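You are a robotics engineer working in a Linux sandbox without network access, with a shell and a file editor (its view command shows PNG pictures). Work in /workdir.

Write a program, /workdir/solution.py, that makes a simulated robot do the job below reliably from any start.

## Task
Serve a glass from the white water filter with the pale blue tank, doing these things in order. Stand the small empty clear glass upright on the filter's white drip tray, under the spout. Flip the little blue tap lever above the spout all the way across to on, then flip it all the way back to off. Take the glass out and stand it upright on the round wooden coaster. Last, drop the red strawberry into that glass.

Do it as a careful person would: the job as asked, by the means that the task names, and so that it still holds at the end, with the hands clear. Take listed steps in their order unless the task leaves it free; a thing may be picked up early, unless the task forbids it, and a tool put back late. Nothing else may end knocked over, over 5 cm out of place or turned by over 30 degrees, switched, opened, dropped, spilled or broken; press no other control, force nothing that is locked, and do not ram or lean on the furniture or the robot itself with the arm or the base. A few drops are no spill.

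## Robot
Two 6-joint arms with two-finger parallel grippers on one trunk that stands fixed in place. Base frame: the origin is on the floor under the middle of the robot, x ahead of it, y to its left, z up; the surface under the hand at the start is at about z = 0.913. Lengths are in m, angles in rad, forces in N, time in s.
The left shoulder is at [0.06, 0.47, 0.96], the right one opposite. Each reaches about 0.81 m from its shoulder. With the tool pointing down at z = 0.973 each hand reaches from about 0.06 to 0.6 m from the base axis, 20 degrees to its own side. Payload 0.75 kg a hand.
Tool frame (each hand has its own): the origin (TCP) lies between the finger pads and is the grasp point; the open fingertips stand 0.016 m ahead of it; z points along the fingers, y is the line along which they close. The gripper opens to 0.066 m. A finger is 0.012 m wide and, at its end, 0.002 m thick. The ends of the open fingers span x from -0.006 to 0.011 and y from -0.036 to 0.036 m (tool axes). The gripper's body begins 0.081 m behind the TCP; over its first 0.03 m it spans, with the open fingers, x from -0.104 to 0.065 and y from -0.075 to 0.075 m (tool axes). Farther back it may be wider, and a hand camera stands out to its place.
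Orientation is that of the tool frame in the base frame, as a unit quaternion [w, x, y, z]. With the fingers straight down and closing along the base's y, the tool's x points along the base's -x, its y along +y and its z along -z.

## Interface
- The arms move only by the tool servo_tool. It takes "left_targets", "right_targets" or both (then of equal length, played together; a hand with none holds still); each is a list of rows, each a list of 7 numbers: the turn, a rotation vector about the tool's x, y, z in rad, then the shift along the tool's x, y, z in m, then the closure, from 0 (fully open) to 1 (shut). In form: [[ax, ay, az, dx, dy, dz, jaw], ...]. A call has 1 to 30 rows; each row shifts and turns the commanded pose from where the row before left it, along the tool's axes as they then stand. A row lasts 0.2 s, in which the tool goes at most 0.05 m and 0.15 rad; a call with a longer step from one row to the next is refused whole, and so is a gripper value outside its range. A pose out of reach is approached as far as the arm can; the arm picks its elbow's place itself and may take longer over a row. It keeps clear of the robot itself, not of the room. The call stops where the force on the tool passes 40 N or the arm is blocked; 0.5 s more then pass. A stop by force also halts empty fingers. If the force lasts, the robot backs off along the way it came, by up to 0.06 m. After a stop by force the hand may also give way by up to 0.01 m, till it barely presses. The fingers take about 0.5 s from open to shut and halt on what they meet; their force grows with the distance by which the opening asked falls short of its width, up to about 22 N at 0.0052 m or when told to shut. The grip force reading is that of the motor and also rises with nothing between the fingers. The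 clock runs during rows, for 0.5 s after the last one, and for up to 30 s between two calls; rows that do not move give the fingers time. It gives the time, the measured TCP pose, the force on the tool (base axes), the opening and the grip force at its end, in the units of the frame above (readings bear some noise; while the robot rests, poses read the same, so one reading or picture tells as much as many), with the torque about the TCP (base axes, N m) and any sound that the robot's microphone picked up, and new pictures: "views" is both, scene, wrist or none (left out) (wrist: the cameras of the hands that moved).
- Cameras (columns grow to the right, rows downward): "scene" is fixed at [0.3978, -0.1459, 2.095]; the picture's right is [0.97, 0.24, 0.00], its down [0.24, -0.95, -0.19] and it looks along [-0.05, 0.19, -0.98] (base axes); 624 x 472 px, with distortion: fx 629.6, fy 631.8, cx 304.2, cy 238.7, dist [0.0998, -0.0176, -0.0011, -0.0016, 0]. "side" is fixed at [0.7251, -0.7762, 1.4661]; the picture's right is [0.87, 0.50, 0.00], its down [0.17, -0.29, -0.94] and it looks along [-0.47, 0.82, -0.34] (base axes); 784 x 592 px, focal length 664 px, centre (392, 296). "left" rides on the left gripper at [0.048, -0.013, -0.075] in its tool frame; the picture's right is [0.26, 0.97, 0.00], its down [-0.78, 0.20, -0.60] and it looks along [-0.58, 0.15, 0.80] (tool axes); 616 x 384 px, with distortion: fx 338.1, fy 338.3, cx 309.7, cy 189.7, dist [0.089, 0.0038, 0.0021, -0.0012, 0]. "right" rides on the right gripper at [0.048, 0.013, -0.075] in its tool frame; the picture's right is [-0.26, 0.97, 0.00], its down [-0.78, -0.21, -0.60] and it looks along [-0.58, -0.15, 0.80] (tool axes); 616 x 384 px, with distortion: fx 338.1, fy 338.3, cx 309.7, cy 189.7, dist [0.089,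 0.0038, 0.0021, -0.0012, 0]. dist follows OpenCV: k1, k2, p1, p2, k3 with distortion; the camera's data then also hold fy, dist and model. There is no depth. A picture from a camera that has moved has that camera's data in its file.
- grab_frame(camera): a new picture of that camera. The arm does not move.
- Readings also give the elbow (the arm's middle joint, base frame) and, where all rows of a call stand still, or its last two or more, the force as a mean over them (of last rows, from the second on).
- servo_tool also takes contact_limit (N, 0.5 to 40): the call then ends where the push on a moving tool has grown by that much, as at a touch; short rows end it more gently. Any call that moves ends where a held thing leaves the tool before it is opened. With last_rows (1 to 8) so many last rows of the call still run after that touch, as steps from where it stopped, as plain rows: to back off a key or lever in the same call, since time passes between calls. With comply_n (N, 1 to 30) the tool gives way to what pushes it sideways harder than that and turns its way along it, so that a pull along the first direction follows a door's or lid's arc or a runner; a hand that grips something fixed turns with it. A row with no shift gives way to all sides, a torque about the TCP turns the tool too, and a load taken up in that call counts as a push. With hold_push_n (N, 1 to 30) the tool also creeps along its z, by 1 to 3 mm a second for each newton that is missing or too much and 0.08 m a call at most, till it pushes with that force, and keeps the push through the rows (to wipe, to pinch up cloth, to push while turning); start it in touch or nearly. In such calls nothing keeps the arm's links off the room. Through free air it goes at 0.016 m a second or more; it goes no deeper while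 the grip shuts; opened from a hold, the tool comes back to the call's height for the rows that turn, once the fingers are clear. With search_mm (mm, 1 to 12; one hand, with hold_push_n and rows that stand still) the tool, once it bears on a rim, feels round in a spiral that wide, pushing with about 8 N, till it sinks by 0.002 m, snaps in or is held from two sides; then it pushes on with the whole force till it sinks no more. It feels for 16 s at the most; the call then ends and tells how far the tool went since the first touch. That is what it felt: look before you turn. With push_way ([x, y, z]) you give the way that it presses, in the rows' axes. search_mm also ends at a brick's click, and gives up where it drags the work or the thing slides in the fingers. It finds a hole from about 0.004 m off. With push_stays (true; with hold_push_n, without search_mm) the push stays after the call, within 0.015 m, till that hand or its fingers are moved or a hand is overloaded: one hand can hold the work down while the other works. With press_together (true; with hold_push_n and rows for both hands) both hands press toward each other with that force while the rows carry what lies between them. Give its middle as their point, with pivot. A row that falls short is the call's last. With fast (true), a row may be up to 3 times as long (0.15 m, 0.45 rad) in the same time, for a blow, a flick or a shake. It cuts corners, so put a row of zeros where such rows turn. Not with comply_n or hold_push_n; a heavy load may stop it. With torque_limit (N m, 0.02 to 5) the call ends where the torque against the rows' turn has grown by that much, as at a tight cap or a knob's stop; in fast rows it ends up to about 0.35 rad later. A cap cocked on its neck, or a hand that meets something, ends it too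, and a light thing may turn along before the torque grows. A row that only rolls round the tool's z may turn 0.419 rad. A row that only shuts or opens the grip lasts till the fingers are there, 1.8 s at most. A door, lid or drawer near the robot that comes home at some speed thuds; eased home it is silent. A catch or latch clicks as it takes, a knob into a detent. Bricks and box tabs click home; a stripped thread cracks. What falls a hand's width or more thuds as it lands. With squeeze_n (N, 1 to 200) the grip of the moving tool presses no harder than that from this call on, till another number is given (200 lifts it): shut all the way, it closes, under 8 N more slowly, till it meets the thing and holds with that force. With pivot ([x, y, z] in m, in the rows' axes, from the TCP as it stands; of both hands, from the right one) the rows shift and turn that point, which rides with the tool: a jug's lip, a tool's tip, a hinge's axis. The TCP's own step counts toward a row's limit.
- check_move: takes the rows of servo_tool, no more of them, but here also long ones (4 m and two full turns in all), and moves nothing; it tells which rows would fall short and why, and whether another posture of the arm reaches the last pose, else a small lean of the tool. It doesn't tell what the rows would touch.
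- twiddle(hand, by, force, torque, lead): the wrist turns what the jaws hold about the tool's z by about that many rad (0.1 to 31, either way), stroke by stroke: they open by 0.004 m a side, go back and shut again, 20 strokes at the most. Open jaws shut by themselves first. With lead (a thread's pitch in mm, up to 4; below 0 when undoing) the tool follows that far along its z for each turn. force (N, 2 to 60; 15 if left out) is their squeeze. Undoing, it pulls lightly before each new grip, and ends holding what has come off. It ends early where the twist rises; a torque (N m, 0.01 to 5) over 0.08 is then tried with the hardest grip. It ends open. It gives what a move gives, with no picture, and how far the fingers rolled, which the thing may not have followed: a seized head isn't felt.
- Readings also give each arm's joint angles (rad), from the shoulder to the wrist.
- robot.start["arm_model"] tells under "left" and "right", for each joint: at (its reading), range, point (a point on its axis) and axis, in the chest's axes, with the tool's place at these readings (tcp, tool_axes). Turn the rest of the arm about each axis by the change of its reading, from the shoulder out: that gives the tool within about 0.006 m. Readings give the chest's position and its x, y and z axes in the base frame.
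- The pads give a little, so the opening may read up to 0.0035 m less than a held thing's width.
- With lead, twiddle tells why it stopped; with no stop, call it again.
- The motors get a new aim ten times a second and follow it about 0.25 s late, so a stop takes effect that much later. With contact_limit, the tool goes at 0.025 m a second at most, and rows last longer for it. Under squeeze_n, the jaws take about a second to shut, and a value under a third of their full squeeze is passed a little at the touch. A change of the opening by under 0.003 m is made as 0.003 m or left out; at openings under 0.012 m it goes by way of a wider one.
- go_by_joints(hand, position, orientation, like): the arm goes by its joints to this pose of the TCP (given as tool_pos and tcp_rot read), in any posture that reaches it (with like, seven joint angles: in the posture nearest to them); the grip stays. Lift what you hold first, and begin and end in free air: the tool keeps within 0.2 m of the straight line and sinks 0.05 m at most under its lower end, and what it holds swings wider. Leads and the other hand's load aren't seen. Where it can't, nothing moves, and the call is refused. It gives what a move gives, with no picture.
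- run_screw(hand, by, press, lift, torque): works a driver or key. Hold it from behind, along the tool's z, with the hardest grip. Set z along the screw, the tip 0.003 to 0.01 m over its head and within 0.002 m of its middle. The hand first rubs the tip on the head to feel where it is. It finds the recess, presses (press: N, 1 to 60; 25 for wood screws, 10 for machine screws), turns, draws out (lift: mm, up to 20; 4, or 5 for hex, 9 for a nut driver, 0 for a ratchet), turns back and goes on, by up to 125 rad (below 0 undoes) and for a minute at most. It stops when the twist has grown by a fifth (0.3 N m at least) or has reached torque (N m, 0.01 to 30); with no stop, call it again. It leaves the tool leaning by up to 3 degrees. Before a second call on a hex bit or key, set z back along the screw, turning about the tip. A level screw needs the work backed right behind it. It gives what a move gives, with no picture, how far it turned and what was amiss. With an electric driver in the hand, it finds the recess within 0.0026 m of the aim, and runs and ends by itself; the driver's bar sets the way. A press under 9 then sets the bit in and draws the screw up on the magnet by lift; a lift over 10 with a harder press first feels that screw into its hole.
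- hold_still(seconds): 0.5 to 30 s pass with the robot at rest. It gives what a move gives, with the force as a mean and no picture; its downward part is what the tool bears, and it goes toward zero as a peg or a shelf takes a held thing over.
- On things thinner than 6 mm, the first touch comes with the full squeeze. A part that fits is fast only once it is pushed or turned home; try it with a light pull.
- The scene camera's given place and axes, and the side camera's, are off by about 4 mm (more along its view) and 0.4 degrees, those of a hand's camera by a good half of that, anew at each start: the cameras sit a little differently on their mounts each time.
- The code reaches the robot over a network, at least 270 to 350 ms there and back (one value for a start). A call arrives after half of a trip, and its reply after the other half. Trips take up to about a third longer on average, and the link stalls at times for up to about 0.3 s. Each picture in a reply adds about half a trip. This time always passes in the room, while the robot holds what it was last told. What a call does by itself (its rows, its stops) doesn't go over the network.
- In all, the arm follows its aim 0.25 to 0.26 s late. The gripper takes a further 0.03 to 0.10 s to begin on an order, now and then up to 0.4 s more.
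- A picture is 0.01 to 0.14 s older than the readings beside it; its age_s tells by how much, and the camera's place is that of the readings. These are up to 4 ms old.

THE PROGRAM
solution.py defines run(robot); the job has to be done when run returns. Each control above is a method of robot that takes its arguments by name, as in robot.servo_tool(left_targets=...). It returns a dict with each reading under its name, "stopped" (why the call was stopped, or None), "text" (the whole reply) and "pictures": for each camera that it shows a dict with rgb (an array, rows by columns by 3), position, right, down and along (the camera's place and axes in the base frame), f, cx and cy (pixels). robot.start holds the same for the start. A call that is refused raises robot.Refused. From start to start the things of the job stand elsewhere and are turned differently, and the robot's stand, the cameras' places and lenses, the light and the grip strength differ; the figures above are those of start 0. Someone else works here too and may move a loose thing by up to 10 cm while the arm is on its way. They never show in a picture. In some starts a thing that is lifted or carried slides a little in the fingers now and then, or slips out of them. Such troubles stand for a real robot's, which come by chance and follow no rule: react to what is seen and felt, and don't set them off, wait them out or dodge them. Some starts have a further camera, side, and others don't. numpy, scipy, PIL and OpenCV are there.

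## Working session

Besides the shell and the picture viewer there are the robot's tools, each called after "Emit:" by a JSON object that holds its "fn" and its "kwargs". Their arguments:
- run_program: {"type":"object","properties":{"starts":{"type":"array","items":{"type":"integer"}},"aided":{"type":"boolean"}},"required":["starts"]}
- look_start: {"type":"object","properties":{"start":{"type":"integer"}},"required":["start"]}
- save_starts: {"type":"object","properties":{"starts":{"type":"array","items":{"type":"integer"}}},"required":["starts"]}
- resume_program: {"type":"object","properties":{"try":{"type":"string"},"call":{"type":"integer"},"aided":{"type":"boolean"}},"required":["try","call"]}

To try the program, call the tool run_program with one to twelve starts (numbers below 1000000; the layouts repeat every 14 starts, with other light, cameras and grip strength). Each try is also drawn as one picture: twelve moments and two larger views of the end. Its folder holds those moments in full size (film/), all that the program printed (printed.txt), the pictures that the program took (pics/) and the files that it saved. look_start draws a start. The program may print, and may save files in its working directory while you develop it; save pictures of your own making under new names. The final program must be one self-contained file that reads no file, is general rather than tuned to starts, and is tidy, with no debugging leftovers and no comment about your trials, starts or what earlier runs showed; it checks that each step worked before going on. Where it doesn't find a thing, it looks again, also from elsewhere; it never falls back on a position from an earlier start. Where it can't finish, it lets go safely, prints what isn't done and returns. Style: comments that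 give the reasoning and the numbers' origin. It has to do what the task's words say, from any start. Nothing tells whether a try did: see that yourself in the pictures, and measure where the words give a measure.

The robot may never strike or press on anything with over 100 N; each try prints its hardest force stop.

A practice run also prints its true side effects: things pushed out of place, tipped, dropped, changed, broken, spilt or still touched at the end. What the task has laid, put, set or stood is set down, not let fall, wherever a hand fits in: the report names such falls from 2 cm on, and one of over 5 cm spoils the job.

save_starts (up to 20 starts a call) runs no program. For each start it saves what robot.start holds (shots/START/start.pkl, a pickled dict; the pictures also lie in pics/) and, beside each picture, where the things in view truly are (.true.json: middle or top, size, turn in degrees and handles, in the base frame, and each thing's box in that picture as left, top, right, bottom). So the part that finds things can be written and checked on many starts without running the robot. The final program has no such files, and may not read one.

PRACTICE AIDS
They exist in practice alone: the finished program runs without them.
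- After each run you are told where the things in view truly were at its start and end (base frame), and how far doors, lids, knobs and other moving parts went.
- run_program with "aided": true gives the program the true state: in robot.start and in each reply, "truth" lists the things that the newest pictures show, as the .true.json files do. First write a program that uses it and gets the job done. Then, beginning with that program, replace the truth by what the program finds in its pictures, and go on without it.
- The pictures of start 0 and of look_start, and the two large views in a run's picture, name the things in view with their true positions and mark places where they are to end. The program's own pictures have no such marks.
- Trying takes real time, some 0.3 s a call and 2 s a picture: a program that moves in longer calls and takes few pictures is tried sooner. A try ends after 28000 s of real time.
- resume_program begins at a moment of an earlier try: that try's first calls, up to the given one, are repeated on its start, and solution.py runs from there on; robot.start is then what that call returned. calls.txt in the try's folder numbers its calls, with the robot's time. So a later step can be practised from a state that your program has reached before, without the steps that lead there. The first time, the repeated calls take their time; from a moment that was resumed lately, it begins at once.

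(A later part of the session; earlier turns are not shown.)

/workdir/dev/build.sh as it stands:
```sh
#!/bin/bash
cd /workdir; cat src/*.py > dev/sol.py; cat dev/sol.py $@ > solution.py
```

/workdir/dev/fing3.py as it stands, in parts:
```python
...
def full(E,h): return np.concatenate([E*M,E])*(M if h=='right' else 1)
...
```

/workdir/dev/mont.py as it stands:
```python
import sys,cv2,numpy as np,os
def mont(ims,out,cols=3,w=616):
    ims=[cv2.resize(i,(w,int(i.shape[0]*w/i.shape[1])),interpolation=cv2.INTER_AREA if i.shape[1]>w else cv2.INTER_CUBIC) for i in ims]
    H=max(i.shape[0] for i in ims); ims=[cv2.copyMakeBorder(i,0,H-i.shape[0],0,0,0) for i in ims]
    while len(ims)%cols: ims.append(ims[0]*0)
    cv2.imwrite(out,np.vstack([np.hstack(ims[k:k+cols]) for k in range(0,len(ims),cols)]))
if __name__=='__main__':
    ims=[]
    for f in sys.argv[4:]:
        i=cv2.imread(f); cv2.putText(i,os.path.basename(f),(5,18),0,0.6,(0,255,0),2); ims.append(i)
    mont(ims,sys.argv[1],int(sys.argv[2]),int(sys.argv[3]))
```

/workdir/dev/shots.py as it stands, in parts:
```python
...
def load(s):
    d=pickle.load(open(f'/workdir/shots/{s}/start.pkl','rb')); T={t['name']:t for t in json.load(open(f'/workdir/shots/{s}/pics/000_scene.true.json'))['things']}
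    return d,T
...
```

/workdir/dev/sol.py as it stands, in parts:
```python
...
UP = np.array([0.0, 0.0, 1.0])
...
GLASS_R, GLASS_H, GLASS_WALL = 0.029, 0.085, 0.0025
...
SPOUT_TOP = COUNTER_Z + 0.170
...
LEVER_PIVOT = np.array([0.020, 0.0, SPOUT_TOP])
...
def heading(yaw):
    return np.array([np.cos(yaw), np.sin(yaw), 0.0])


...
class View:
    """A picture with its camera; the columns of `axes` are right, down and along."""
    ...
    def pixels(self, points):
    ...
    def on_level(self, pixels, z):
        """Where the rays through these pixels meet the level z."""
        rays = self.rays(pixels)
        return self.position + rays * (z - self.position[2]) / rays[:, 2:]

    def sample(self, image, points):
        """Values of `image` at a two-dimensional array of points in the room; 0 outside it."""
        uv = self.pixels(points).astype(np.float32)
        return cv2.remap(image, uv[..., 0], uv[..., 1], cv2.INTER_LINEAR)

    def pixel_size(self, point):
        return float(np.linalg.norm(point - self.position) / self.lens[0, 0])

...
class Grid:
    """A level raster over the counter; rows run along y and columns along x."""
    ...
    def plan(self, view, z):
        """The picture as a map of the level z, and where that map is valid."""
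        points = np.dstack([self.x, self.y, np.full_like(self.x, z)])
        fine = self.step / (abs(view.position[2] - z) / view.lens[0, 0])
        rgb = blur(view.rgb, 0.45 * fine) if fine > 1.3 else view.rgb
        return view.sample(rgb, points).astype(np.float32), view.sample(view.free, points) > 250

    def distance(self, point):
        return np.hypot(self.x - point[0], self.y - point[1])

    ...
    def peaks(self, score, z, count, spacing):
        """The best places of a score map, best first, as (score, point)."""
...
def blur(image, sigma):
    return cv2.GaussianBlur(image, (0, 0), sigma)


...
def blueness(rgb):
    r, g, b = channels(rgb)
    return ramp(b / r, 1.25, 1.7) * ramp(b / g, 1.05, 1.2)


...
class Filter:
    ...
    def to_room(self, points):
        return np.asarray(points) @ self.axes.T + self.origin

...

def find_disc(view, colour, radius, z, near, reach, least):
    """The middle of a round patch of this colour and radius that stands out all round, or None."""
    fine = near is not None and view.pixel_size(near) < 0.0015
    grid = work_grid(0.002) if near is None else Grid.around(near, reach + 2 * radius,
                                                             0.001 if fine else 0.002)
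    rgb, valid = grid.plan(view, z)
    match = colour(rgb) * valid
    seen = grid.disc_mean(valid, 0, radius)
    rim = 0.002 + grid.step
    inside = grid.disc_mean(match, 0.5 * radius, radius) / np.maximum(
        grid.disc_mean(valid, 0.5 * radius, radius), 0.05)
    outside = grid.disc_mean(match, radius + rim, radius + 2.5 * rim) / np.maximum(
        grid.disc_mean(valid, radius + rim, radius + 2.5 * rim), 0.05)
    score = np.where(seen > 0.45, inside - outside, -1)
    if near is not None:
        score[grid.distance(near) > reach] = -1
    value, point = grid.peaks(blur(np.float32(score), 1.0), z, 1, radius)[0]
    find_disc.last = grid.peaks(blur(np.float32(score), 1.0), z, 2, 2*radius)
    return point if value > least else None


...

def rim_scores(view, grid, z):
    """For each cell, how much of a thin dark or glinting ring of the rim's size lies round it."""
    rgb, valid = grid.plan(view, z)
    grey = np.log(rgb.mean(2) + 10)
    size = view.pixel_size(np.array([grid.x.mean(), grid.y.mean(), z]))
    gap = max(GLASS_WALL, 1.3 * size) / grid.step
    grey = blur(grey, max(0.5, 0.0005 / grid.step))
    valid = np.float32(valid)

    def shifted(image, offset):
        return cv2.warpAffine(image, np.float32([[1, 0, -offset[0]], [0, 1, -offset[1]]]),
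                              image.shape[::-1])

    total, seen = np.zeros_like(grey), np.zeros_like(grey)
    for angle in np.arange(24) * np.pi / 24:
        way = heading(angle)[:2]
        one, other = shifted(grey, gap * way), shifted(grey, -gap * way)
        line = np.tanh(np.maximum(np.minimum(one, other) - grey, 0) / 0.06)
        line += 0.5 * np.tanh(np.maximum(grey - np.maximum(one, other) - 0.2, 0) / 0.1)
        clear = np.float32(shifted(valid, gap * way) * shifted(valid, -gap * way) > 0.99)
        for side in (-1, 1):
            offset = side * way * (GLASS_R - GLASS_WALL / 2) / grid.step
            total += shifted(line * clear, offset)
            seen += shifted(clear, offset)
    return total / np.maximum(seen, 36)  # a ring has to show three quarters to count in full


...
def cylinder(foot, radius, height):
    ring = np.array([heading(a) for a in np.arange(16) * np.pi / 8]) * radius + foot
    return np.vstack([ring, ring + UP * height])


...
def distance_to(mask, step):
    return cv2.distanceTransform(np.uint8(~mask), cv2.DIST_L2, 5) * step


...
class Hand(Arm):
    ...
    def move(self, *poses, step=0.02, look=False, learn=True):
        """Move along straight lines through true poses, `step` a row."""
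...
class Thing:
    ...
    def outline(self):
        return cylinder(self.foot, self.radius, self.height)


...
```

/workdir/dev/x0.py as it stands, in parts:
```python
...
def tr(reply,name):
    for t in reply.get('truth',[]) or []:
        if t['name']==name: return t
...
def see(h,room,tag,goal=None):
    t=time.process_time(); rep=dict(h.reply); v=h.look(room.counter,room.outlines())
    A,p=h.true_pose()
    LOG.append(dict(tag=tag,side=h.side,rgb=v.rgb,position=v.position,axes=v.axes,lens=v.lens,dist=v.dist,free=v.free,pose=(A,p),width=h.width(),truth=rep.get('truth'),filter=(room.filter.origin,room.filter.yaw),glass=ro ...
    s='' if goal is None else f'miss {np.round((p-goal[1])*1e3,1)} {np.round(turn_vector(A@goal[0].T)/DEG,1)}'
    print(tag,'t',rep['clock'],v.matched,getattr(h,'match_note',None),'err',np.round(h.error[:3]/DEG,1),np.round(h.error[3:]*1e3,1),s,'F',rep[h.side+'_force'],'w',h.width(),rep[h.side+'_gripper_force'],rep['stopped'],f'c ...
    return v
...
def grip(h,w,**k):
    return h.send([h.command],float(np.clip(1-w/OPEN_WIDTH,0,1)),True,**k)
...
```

View /workdir/pics/a.png

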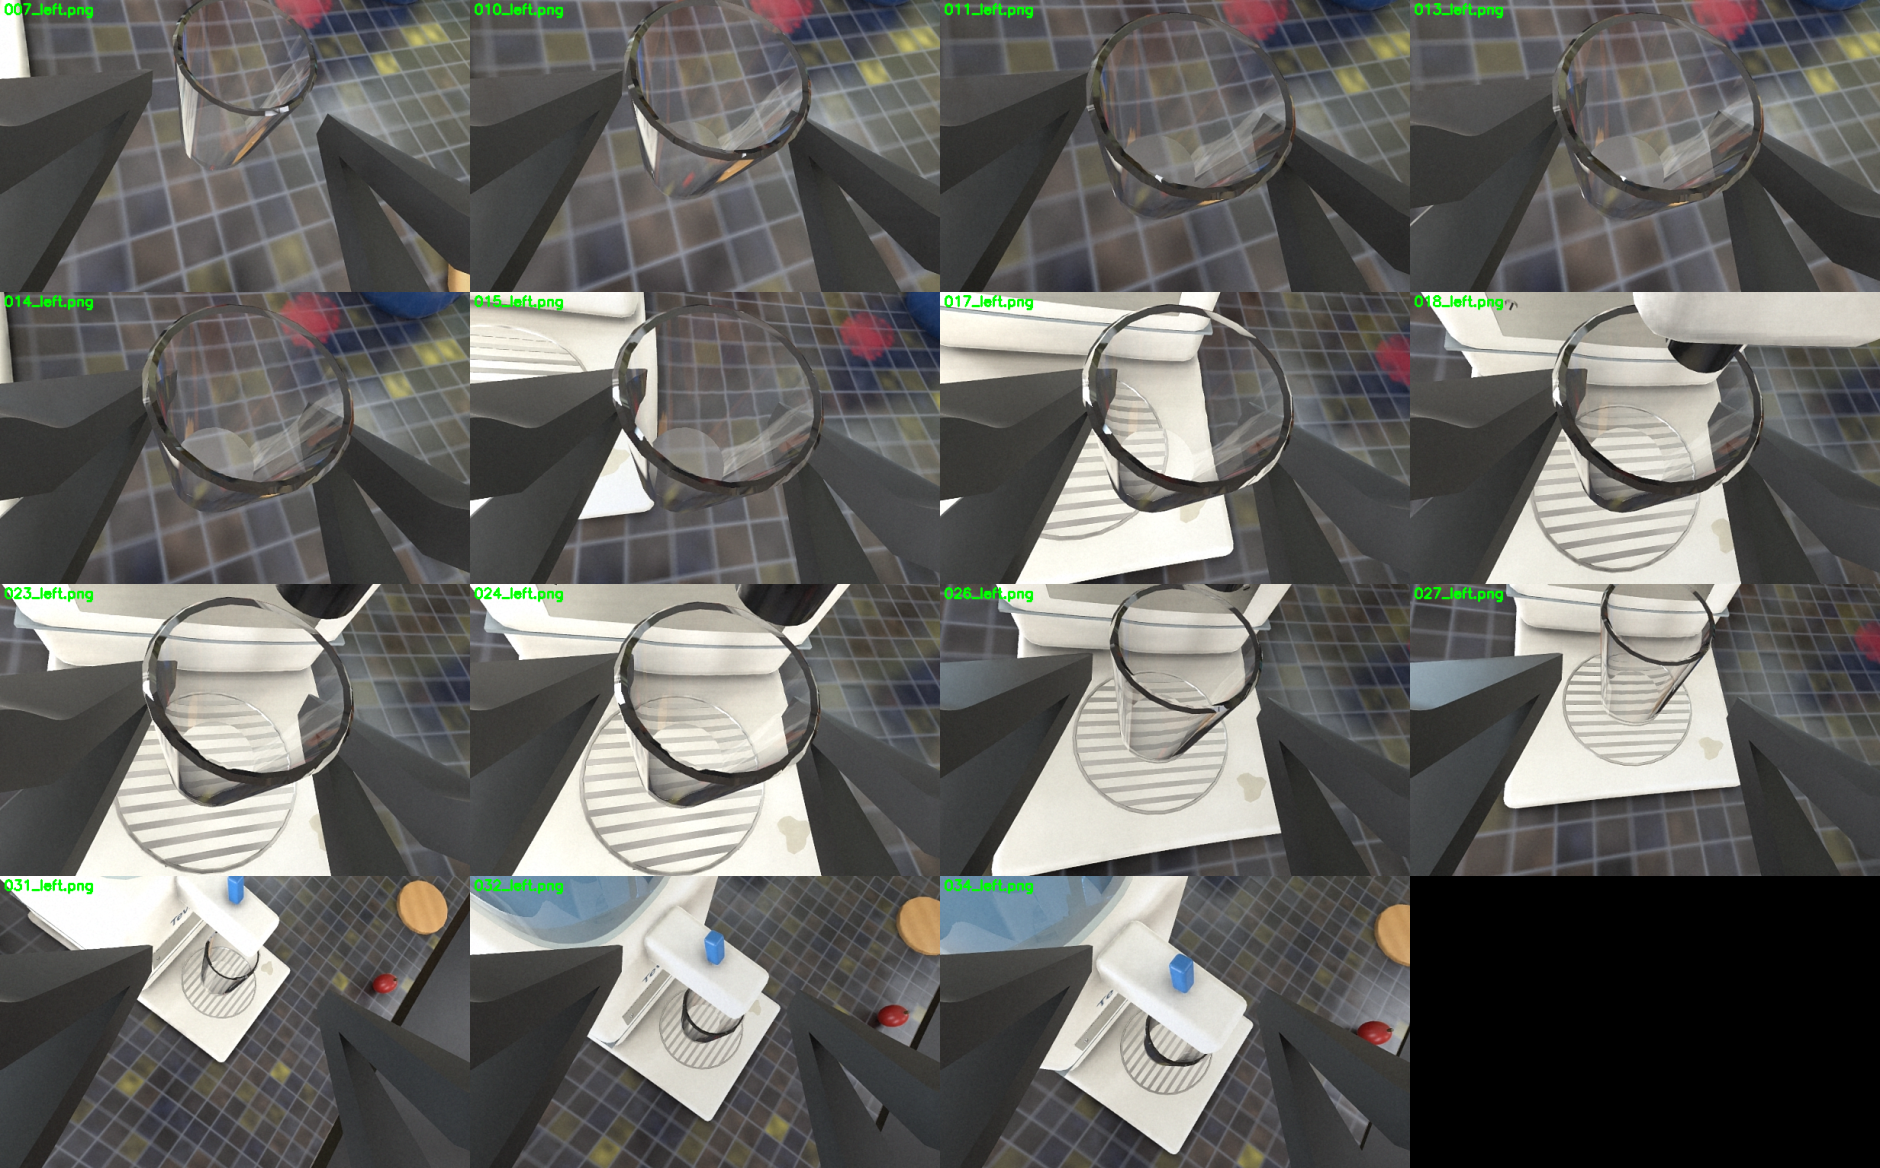

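```bash
cd /workdir && cat >> dev/x1.py <<'E'
    b=blueness(v.rgb); uv=v.pixels(f.to_room(LEVER_PIVOT+(.004,0,.012))); yy,xx=np.mgrid[:b.shape[0],:b.shape[1]]
    b=(b>.7)*(np.hypot(xx-uv[0],yy-uv[1])<45); c=v.on_level([[(b*xx).sum()/b.sum(),(b*yy).sum()/b.sum()]],SPOUT_TOP+.012)[0]
    d=c-f.to_room(LEVER_PIVOT+(.004,0,.012)); print('lever off by',d); lev=lev+d
    grip(h,.024); v=see(h,room,'narrow')
    for back in (.015,0):
        goal=(A,lev-A[:,2]*(back+.004)); h.move(goal,step=.008,look=True); v=see(h,room,f'in{back}',goal)
    lev=goal[1]
    for dx in (-8,-12,-16,-20,-24,-28,-10,-2,2,6,10,14,18,0):
        goal=(A,lev+f.axes[:,0]*dx/1e3); h.move(goal,step=.008,look=True,learn=False); print('   tap',tr(h.reply,'water filter tap'),[l for l in h.reply['text'].split('\n') if 'sound' in l or 'heard' in l]) ; v=see(h,room,f'push{dx}',goal)
    goal=(A,lev-A[:,2]*.06); h.move(goal,look=True); print(h.reply['text']); v=see(h,room,f'out',goal)
    robot.grab_frame(camera='scene'); robot.grab_frame(camera='side')
E
dev/build.sh dev/x0.py dev/x1.py
```

```text
(no output)
```

Emit:
{"fn": "run_program", "kwargs": {"starts": [0], "aided": true}}

```text
start 0: the program ran to its end; ended at 85 s after 48 calls; force stops 0; side effects: none; picture: runs/009_start0/film.png
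truly, at the start (base frame, m): juice glass middle [0.467, 0.016, 0.956], turned -62.0 degrees; water filter stand top [0.5, 0.2, 0.929], turned -90.0 degrees; water filter tap middle [0.524, 0.2, 1.094], turned to -0.0 degrees (shut 0.0, open 38.0); coaster middle [0.311, -0.142, 0.916], turned -33.0 degrees; strawberry middle [0.302, 0.034, 0.93], turned -139.0 degrees; lemon half middle [0.4, -0.55, 0.931], turned -90.0 degrees; orange half middle [0.4, -0.65, 0.931], turned -90.0 degrees; batter jug middle [0.59, 0.494, 0.973], turned -120.0 degrees; orange half middle [0.4, -0.75, 0.931], turned -90.0 degrees; grounds cup middle [0.62, -0.4, 0.938], turned -90.0 degrees; teaspoon middle [0.608, -0.52, 0.918], turned -82.0 degrees; filter tank middle [0.633, 0.2, 1.158], turned -90.0 degrees; water pitcher middle [0.614, -0.237, 0.998], turned -110.0 degrees; mug middle [0.579, -0.743, 0.961], turned -130.0 degrees; coffee bean jar middle [0.67, -0.61, 0.973], turned -90.0 degrees
truly, at the end (base frame, m): juice glass middle [0.501, 0.2, 0.972], turned -53.0 degrees; water filter stand top [0.498, 0.202, 0.929], turned -90.0 degrees; water filter tap middle [0.522, 0.201, 1.094], turned to -0.0 degrees (shut 0.0, open 38.0); coaster middle [0.311, -0.142, 0.916], turned -33.0 degrees; strawberry middle [0.302, 0.034, 0.93], turned -139.0 degrees; filter tank middle [0.631, 0.201, 1.158], turned -90.0 degrees; water filter middle [0.568, 0.201, 0.998], turned -90.0 degrees; lemon half middle [0.4, -0.55, 0.931], turned -90.0 degrees; waffle iron switch middle [0.684, 0.389, 0.935], turned to 0.0 degrees (shut 0.0, open 38.0); orange half middle [0.4, -0.65, 0.931], turned -90.0 degrees; batter jug middle [0.59, 0.494, 0.973], turned -120.0 degrees; orange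 half middle [0.4, -0.75, 0.931], turned -90.0 degrees; waffle iron lid middle [0.818, 0.41, 0.995], turned to -0.0 degrees (shut 0.0, open 100.0); grounds cup middle [0.62, -0.4, 0.938], turned -90.0 degrees; teaspoon middle [0.608, -0.52, 0.918], turned -82.0 degrees; waffle iron middle [0.821, 0.41, 0.945], turned -90.0 degrees
truly, parts that move: water filter tap turns from 0 (shut) to 38 (open) degrees: -0 at the start, -0 to 38 on the way, -0 at the end; waffle iron switch turns from 0 (shut) to 38 (open) degrees: 0 at the start, 0 to 0 on the way, 0 at the end; waffle iron lid turns from 0 (shut) to 100 (open) degrees: -0 at the start, -0 to -0 on the way, -0 at the end
0247 2.5 None cpu 0.24
   tap {'name': 'water filter tap', 'centre': [0.519, 0.201, 1.094], 'handles': [[0.52, 0.201, 1.099]], 'moves': 'turns', 'axis': [0.0, -1.0, 0.0], 'pivot': [0.515, 0.201, 1.083], 'now': -0.0, 'shut_open': [0.0, 38.0]} []
push10 t 76.5 True (False, 145, 147) err [-1.1 -1.6 -2.7] [-8.2  3.1 -3.5] miss [-3.8 -3.1  0.9] [-0.1  0.  -0.6] F [-23.1, 3.7, -6.5] w 0.0252 3.8 None cpu 0.24
   tap {'name': 'water filter tap', 'centre': [0.519, 0.201, 1.094], 'handles': [[0.52, 0.201, 1.099]], 'moves': 'turns', 'axis': [0.0, -1.0, 0.0], 'pivot': [0.515, 0.201, 1.083], 'now': -0.0, 'shut_open': [0.0, 38.0]} []
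push14 t 78.1 True (False, 121, 121) err [-1.1 -1.6 -2.6] [-8.6  3.4 -2.9] miss [-5.7 -4.9  2.2] [ 0.1 -0.  -0.7] F [-25.3, 4.1, -7.5] w 0.0255 4.1 None cpu 0.24
   tap {'name': 'water filter tap', 'centre': [0.522, 0.201, 1.094], 'handles': [[0.523, 0.201, 1.099]], 'moves': 'turns', 'axis': [0.0, -1.0, 0.0], 'pivot': [0.518, 0.201, 1.083], 'now': -0.0, 'shut_open': [0.0, 38.0]} []
push18 t 79.8 True (False, 125, 127) err [-1.  -1.6 -2.6] [-8.6  3.6 -2.8] miss [-5.8 -5.9  2.9] [ 0.1  0.1 -1. ] F [-26.4, 5.0, -6.9] w 0.0255 4.6 None cpu 0.24
   tap {'name': 'water filter tap', 'centre': [0.522, 0.201, 1.094], 'handles': [[0.523, 0.201, 1.099]], 'moves': 'turns', 'axis': [0.0, -1.0, 0.0], 'pivot': [0.518, 0.201, 1.083], 'now': 0.0, 'shut_open': [0.0, 38.0]} []
push0 t 81.5 True (False, 143, 146) err [-1.  -1.6 -2.7] [-8.3  3.4 -3.3] miss [ 3.4  2.  -2.7] [-0.3  0.6  0.5] F [20.8, -9.5, 4.8] w 0.0237 0.1 None cpu 0.26
clock: 83.6
left_tool_pos: [0.5073, 0.2472, 1.1424]
left_tcp_rot: [0.214, 0.753, -0.495, 0.377]
left_force: [13.0, -2.8, 3.4]
left_wrist_torque: [-0.14, -0.18, 0.17]
left_width: 0.0237
left_gripper_force: 0.0
left_joint angles: [0.218, 0.089, 0.0, 1.436, 0.752, 1.084, 2.016]
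left_elbow: [0.1441, 0.4511, 1.2529]
right_tool_pos: [0.2999, -0.4705, 1.1583]
right_tcp_rot: [-0.004, 0.0, 1.0, 0.002]
right_force: [-0.1, -0.1, 0.2]
right_wrist_torque: [0.0, 0.02, -0.01]
right_width: 0.066
right_gripper_force: 0.2
right_joint angles: [-0.003, -0.335, 0.0, 1.583, 0.003, 1.904, -0.003]
right_elbow: [0.0169, -0.4701, 1.2628]
left joints allow a turn about the tool's z of: [5.061, -1.047]
chest position: [0.0, -0.0001, 0.9599]
chest axes: [[1.0, 0.0, 0.0], [0.0, 1.0, 0.0], [0.0, 0.0, 1.0]]
out t 83.6 True (False, 120, 124) err [-1.1 -1.7 -2.7] [-7.5  3.4 -3.4] miss [ 3.   0.9 -4.1] [0.3 0.1 0.6] F [13.0, -2.8, 3.4] w 0.0237 0.0 None cpu 0.24
```

```bash
cd /workdir && sed -n '/^lever off/,/^push0/p' runs/009_start0/printed.txt | sed -E "s/.*'pivot': (\[[^]]*\]), 'now': ([-0-9.]*).*\} (.*)/    pivot \1 now \2 \3/; s/True .*miss/miss/; s/cpu.*//" | paste - - | cut -c1-220; python3 dev/mont.py pics/a.png 4 470 $(ls runs/009_start0/pics/*left.png | tail -18 | sed -n '1p;2p;3p;4p;5p;6p;7p;9p;10p;11p;12p;13p;14p;16p;17p;18p'); python3 - <<'E'
import cv2,glob
f=sorted(glob.glob('/workdir/runs/009_start0/pics/*side.png'))[-1]; i=cv2.imread(f)[260:480,500:760]; cv2.imwrite('/workdir/pics/b.png',cv2.resize(i,None,fx=3,fy=3,interpolation=cv2.INTER_CUBIC))
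E
```

```text
lever off by [-0.001  -0.0005  0.    ]	narrow t 55.8 True (False, 111, 113) err [-1.2 -1.6 -2.7] [-7.6  3.3 -3.6]  F [5.2, -1.1, 7.2] w 0.0237 0.0 None 
in0.015 t 57.4 miss [0.5 1.7 0.6] [ 0.3 -0.2  0.2] F [-16.6, 5.2, -7.0] w 0.0237 0.1 None 	in0 t 59.2 miss [-0.5  0.3  0.8] [ 0.3 -0.3  0.1] F [-14.7, 6.0, -5.1] w 0.0237 0.1 None 
    pivot [0.52, 0.2, 1.083] now 0.6 []	push-8 t 60.7 miss [ 2.2  0.2 -3.9] [0.1 0.4 0.1] F [19.7, -5.4, 6.3] w 0.0239 0.5 None 
    pivot [0.52, 0.2, 1.083] now 2.3 []	push-12 t 62.2 miss [ 4.6  1.6 -4. ] [-0.   0.   0.5] F [24.5, -7.1, 4.7] w 0.0247 2.7 None 
    pivot [0.52, 0.2, 1.083] now 13.5 []	push-16 t 63.9 miss [ 4.4  4.1 -4. ] [0.6 0.  0.6] F [21.9, -6.5, 4.4] w 0.0244 2.5 None 
    pivot [0.52, 0.2, 1.083] now 38.0 ['heard: click']	push-20 t 65.6 miss [ 4.2  3.8 -3.5] [0.3 0.1 0.7] F [25.5, -6.0, 5.2] w 0.025 3.1 None 
    pivot [0.516, 0.201, 1.083] now 38.0 []	push-24 t 67.2 miss [ 4.4  4.6 -2.2] [-0.2  0.   0.4] F [24.8, -4.3, 5.3] w 0.0252 3.3 None 
    pivot [0.515, 0.201, 1.083] now 38.0 []	push-28 t 68.9 miss [ 6.3  5.  -1.9] [ 0.4 -0.5  0.5] F [25.6, -6.1, 6.2] w 0.0252 3.2 None 
    pivot [0.515, 0.201, 1.083] now 37.8 []	push-10 t 70.6 miss [ 0.6  2.1 -0.5] [ 0.3 -0.4 -0.1] F [-17.4, 4.6, -7.2] w 0.0237 0.4 None 
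    pivot [0.515, 0.201, 1.083] now 29.0 []	push-2 t 72.1 miss [-2.4 -1.   0.8] [-0.  -0.2 -0.2] F [-18.9, 4.8, -6.1] w 0.0244 1.6 None 
    pivot [0.515, 0.201, 1.083] now 21.1 []	push2 t 73.5 miss [-2.8 -2.   1. ] [-0.  -0.2 -0.4] F [-20.6, 4.1, -6.6] w 0.0247 2.6 None 
    pivot [0.515, 0.201, 1.083] now -0.0 ['heard: click']	push6 t 75.0 miss [-2.3 -1.1  0.4] [ 0.  -0.1 -0.3] F [-21.0, 2.8, -7.6] w 0.0247 2.5 None 
    pivot [0.515, 0.201, 1.083] now -0.0 []	push10 t 76.5 miss [-3.8 -3.1  0.9] [-0.1  0.  -0.6] F [-23.1, 3.7, -6.5] w 0.0252 3.8 None 
    pivot [0.515, 0.201, 1.083] now -0.0 []	push14 t 78.1 miss [-5.7 -4.9  2.2] [ 0.1 -0.  -0.7] F [-25.3, 4.1, -7.5] w 0.0255 4.1 None 
    pivot [0.518, 0.201, 1.083] now -0.0 []	push18 t 79.8 miss [-5.8 -5.9  2.9] [ 0.1  0.1 -1. ] F [-26.4, 5.0, -6.9] w 0.0255 4.6 None 
    pivot [0.518, 0.201, 1.083] now 0.0 []	push0 t 81.5 miss [ 3.4  2.  -2.7] [-0.3  0.6  0.5] F [20.8, -9.5, 4.8] w 0.0237 0.1 None 
```

View /workdir/pics/a.png

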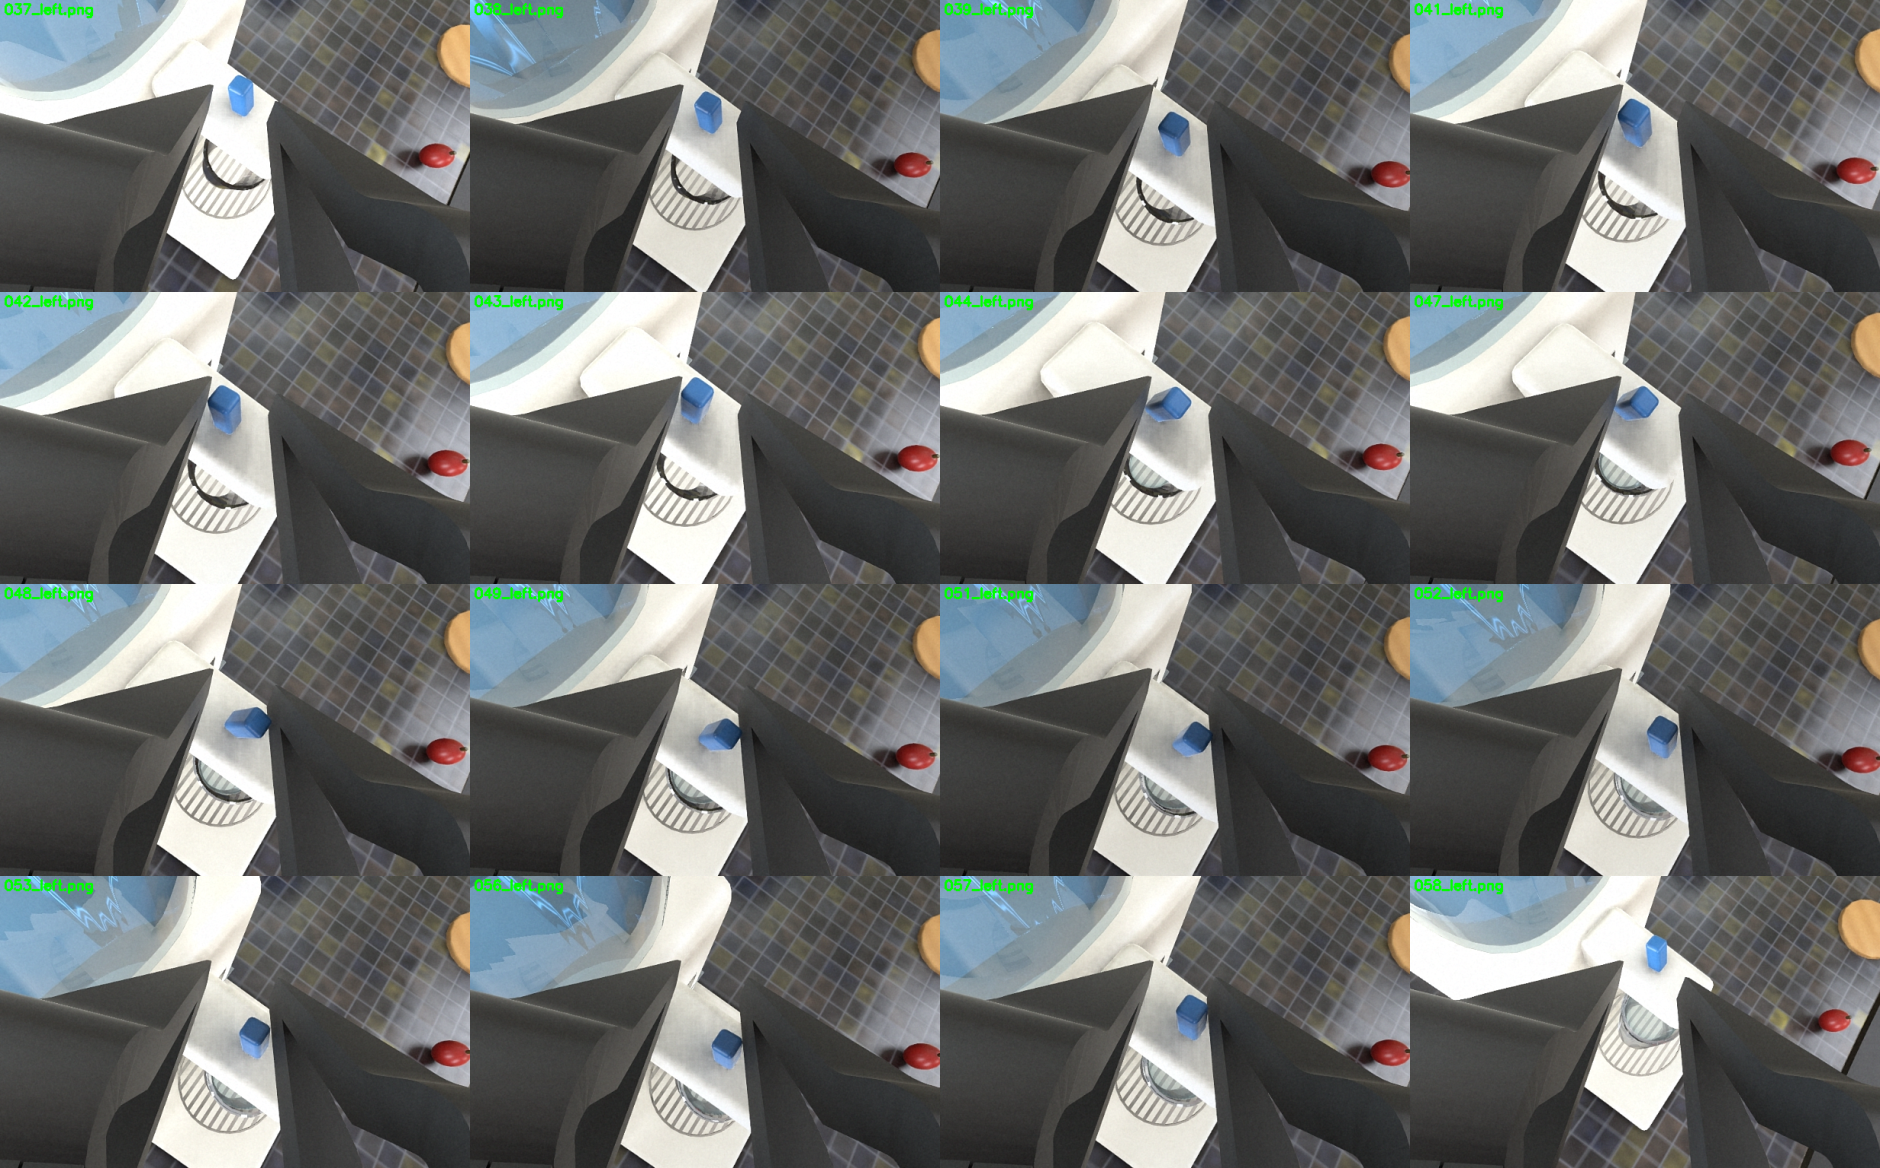

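View /workdir/pics/b.png

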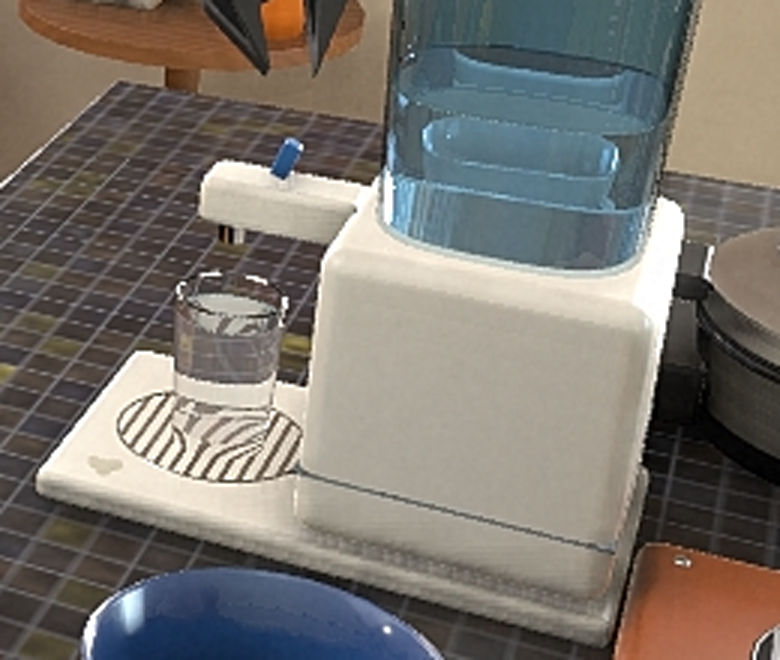

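```bash
cd /workdir
python3 - <<'E'
s=open('src/c_find.py').read()
s=s[:s.index('def find_disc')]+'''def find_outline(view, colour, outline, near, reach, step, count=1):
    """Places within `reach` of `near` where a patch of this colour has the shape of a convex thing.

    `outline` holds points round the thing as it would stand at `near`.  The result is a list of
    (share in which patch and shape agree, place), best first."""
    z = outline[:, 2].mean()
    shape = view.on_level(view.pixels(outline), z)[:, :2] - near[:2]
    border = max(int(0.25 * np.ptp(shape, axis=0).min() / step), 4)
    half = int(abs(shape).max() / step) + border + 1
    inside = np.zeros((2 * half + 1,) * 2, np.uint8)
    cv2.fillConvexPoly(inside, cv2.convexHull(np.int32((shape / step + half) * 16)), 1, shift=4)
    inside = np.float32(cv2.erode(inside, np.ones((2, 2))) + inside) / 2  # filling adds half a cell
    around = np.float32(distance_to(inside > 0, 1) <= border) - inside
    grid = Grid.around(near, reach + half * step, step)
    rgb, valid = grid.plan(view, z)
    patch = np.float32(colour(rgb) * valid)
    # A shape has to show by half to count in full.
    seen = np.maximum(cv2.filter2D(np.float32(valid), -1, inside), inside.sum() / 2)
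    score = cv2.filter2D(patch, -1, inside) / (seen + cv2.filter2D(patch, -1, around))
    return grid.peaks(score * (grid.distance(near) <= reach), near[2], count, half * step)


'''+s[s.index('def rim_scores'):]+'''

def fit_rim(view, middle, drop):
    """The rim's middle from its inner and outer edge, if it lies near `middle` or up to `drop` lower.

    Gives (share of the edges that show, middle).  The rim mirrors the room and is dark in some
    stretches and bright in others, so edges count either way round."""
    ring = np.array([heading(a) for a in np.arange(60) * np.pi / 30])
    grey = np.log(np.float32(view.rgb).mean(2) + 10)
    size = view.pixel_size(middle)
    for offsets, gap in ((np.mgrid[-4:4.1:0.8, -4:4.1:0.8, -4 - drop * 1000:4.1], 0.0005),
                         (np.mgrid[-1.2:1.3:0.3, -1.2:1.3:0.3, -1.6:1.7:0.4], 0.0003)):
        gap = max(gap, size)
        radii = np.add.outer([GLASS_R, GLASS_R - GLASS_WALL], [gap, -gap]).ravel()
        places = middle + offsets.reshape(3, -1).T / 1000
        points = places[:, None] + (radii[:, None, None] * ring).reshape(-1, 3)
        soft = np.where(view.free > 0, blur(grey, 0.6 * gap / size), 0)
        tones = view.sample(soft, points).reshape(len(places), 2, 2, -1)
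        clear = (view.sample(view.free, points).reshape(tones.shape) > 250).all((1, 2))
        edges = np.tanh(abs(tones[:, :, 0] - tones[:, :, 1]) / 0.15).mean(1)
        score = (edges * clear).sum(1) / np.maximum(clear.sum(1), len(ring) / 2)
        middle = places[score.argmax()]
    return float(score.max()), middle
'''
open('src/c_find.py','w').write(s)
E
dev/build.sh; cat > dev/logs.py <<'E'
import pickle,numpy as np,cv2,glob
from sol import *
np.set_printoptions(suppress=True,linewidth=200,precision=1)
def load_log(r): return pickle.load(open(glob.glob(f'/workdir/runs/{r}*/log.pkl')[0],'rb'))
def view_of(l):
    v=View.__new__(View)
    for k in ('position','axes','lens','dist','free'): setattr(v,k,l[k].copy())
    v.rgb=l['rgb']; return v
def draw(v,im,pts,col=(0,255,0)):
    for u in v.pixels(pts).reshape(-1,2): cv2.circle(im,(int(round(u[0])),int(round(u[1]))),1,col,-1)
def shaded(v):
    im=v.rgb[...,::-1].copy(); im[v.free==0]=im[v.free==0]//2+np.uint8([60,0,60]); return im
E
cat > dev/t_rim.py <<'E'
from logs import *
from mont import mont
import time
ims=[]
for l in load_log('009'):
    if l['tag'].startswith('push') and l['tag']!='push0': continue
    v=view_of(l); top=l['glass']+UP*GLASS_H; t=time.time()
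    s,m=fit_rim(v,top,.012); A,p=l['pose']
    s2=max(fit_rim(v,top+d,.0)[0] for d in ([.02,0,0],[0,.02,0],[0,-.02,0]))
    print(l['tag'],round(s,2),round(s2,2),(m-top)*1e3,'tool',A.T@(m-p)*1e3)
    if l['tag'] in('hover','app0.04','lift','carry2','out','push0'):
        im=shaded(v); draw(v,im,cylinder(m,GLASS_R,0)); ims.append(im)
mont(ims,'/workdir/pics/a.png',3,500)
E
cd dev && python3 t_rim.py
```

```text
hover 0.77 0.47 [ 3.8  2.1 -0.8] tool [-29.7   4.9 119.7]
app0.11 0.82 0.52 [ 1.3 -0.5 -1.6] tool [ 19.8  -1.6 104.9]
app0.085 0.79 0.5 [ 0.7  0.1 -0.8] tool [17.7 -1.4 79.7]
app0.06 0.76 0.43 [ 0.9  0.2 -1.2] tool [17.2 -1.  54.2]
app0.04 0.69 0.43 [ 0.  0. -1.] tool [19.4 -0.7 32.7]
app0.025 0.68 0.4 [ 0.2  0.3 -1. ] tool [19.4 -1.  19.3]
app0.012 0.61 0.38 [ 0.3 -0.5 -0.6] tool [19.1  0.4  5.9]
app0 0.64 0.41 [ 0.8  0.  -1. ] tool [19.6  0.4 -5.5]
shut 0.63 0.44 [ 0.3  0.  -1.4] tool [19.8  0.3 -6.7]
lift 0.6 0.46 [ 1.1  0.  -7.4] tool [19.5  0.  -6.2]
carry0 0.68 0.41 [-3.2 -0.3  0. ] tool [20.1  0.1 -7.1]
carry1 0.85 0.43 [-1.9  0.3 -0.2] tool [20.3 -0.1 -7.4]
carry2 0.64 0.38 [-0.5  0.3 -1. ] tool [19.8  0.1 -6.9]
down0.005 0.68 0.41 [ 2.8 -0.5  4.4] tool [19.9  0.6 -4.9]
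down0 0.77 0.42 [ 1.3 -0.3  1.6] tool [19.8  0.1 -7. ]
down-0.004 0.81 0.41 [ 0.2 -0.8 -0.6] tool [20.3  0.1 -7.3]
down-0.008 0.79 0.4 [ 1.4 -1.1 -1.4] tool [20.   0.2 -6.5]
open 0.8 0.41 [ 1.9 -1.9 -1. ] tool [20.   0.5 -6. ]
back0.03 0.8 0.45 [ 1.  -0.5 -0.6] tool [17.4 -0.1 26.8]
back0.07 0.93 0.54 [ 0.8 -0.8 -1. ] tool [17.5  0.8 65.7]
leverfar 0.64 0.49 [ 0.5 -1.2 -6.8] tool [-56.    8.4 187.7]
lever0.07 0.55 0.38 [ 0.5 -0.5 -5.8] tool [-72.4  22.1 125.3]
lever0.035 0.46 0.46 [  0.   -0.8 -10.4] tool [-76.   22.9  93.1]
narrow 0.63 0.45 [ 1.1  0.  -1.4] tool [-69.5  21.4  83.5]
in0.015 0.58 0.47 [ 1.3 -0.3 -2.2] tool [-72.9  21.3  73.1]
in0 0.53 0.42 [ 1.8 -0.3  2.8] tool [-69.7  19.5  54.5]
push0 0.52 0.45 [-2.1  1.3 -1.4] tool [-72.9  24.8  52.4]
out 0.47 0.32 [ -1.6   1.1 -12.8] tool [-79.9  25.4 118.7]
```

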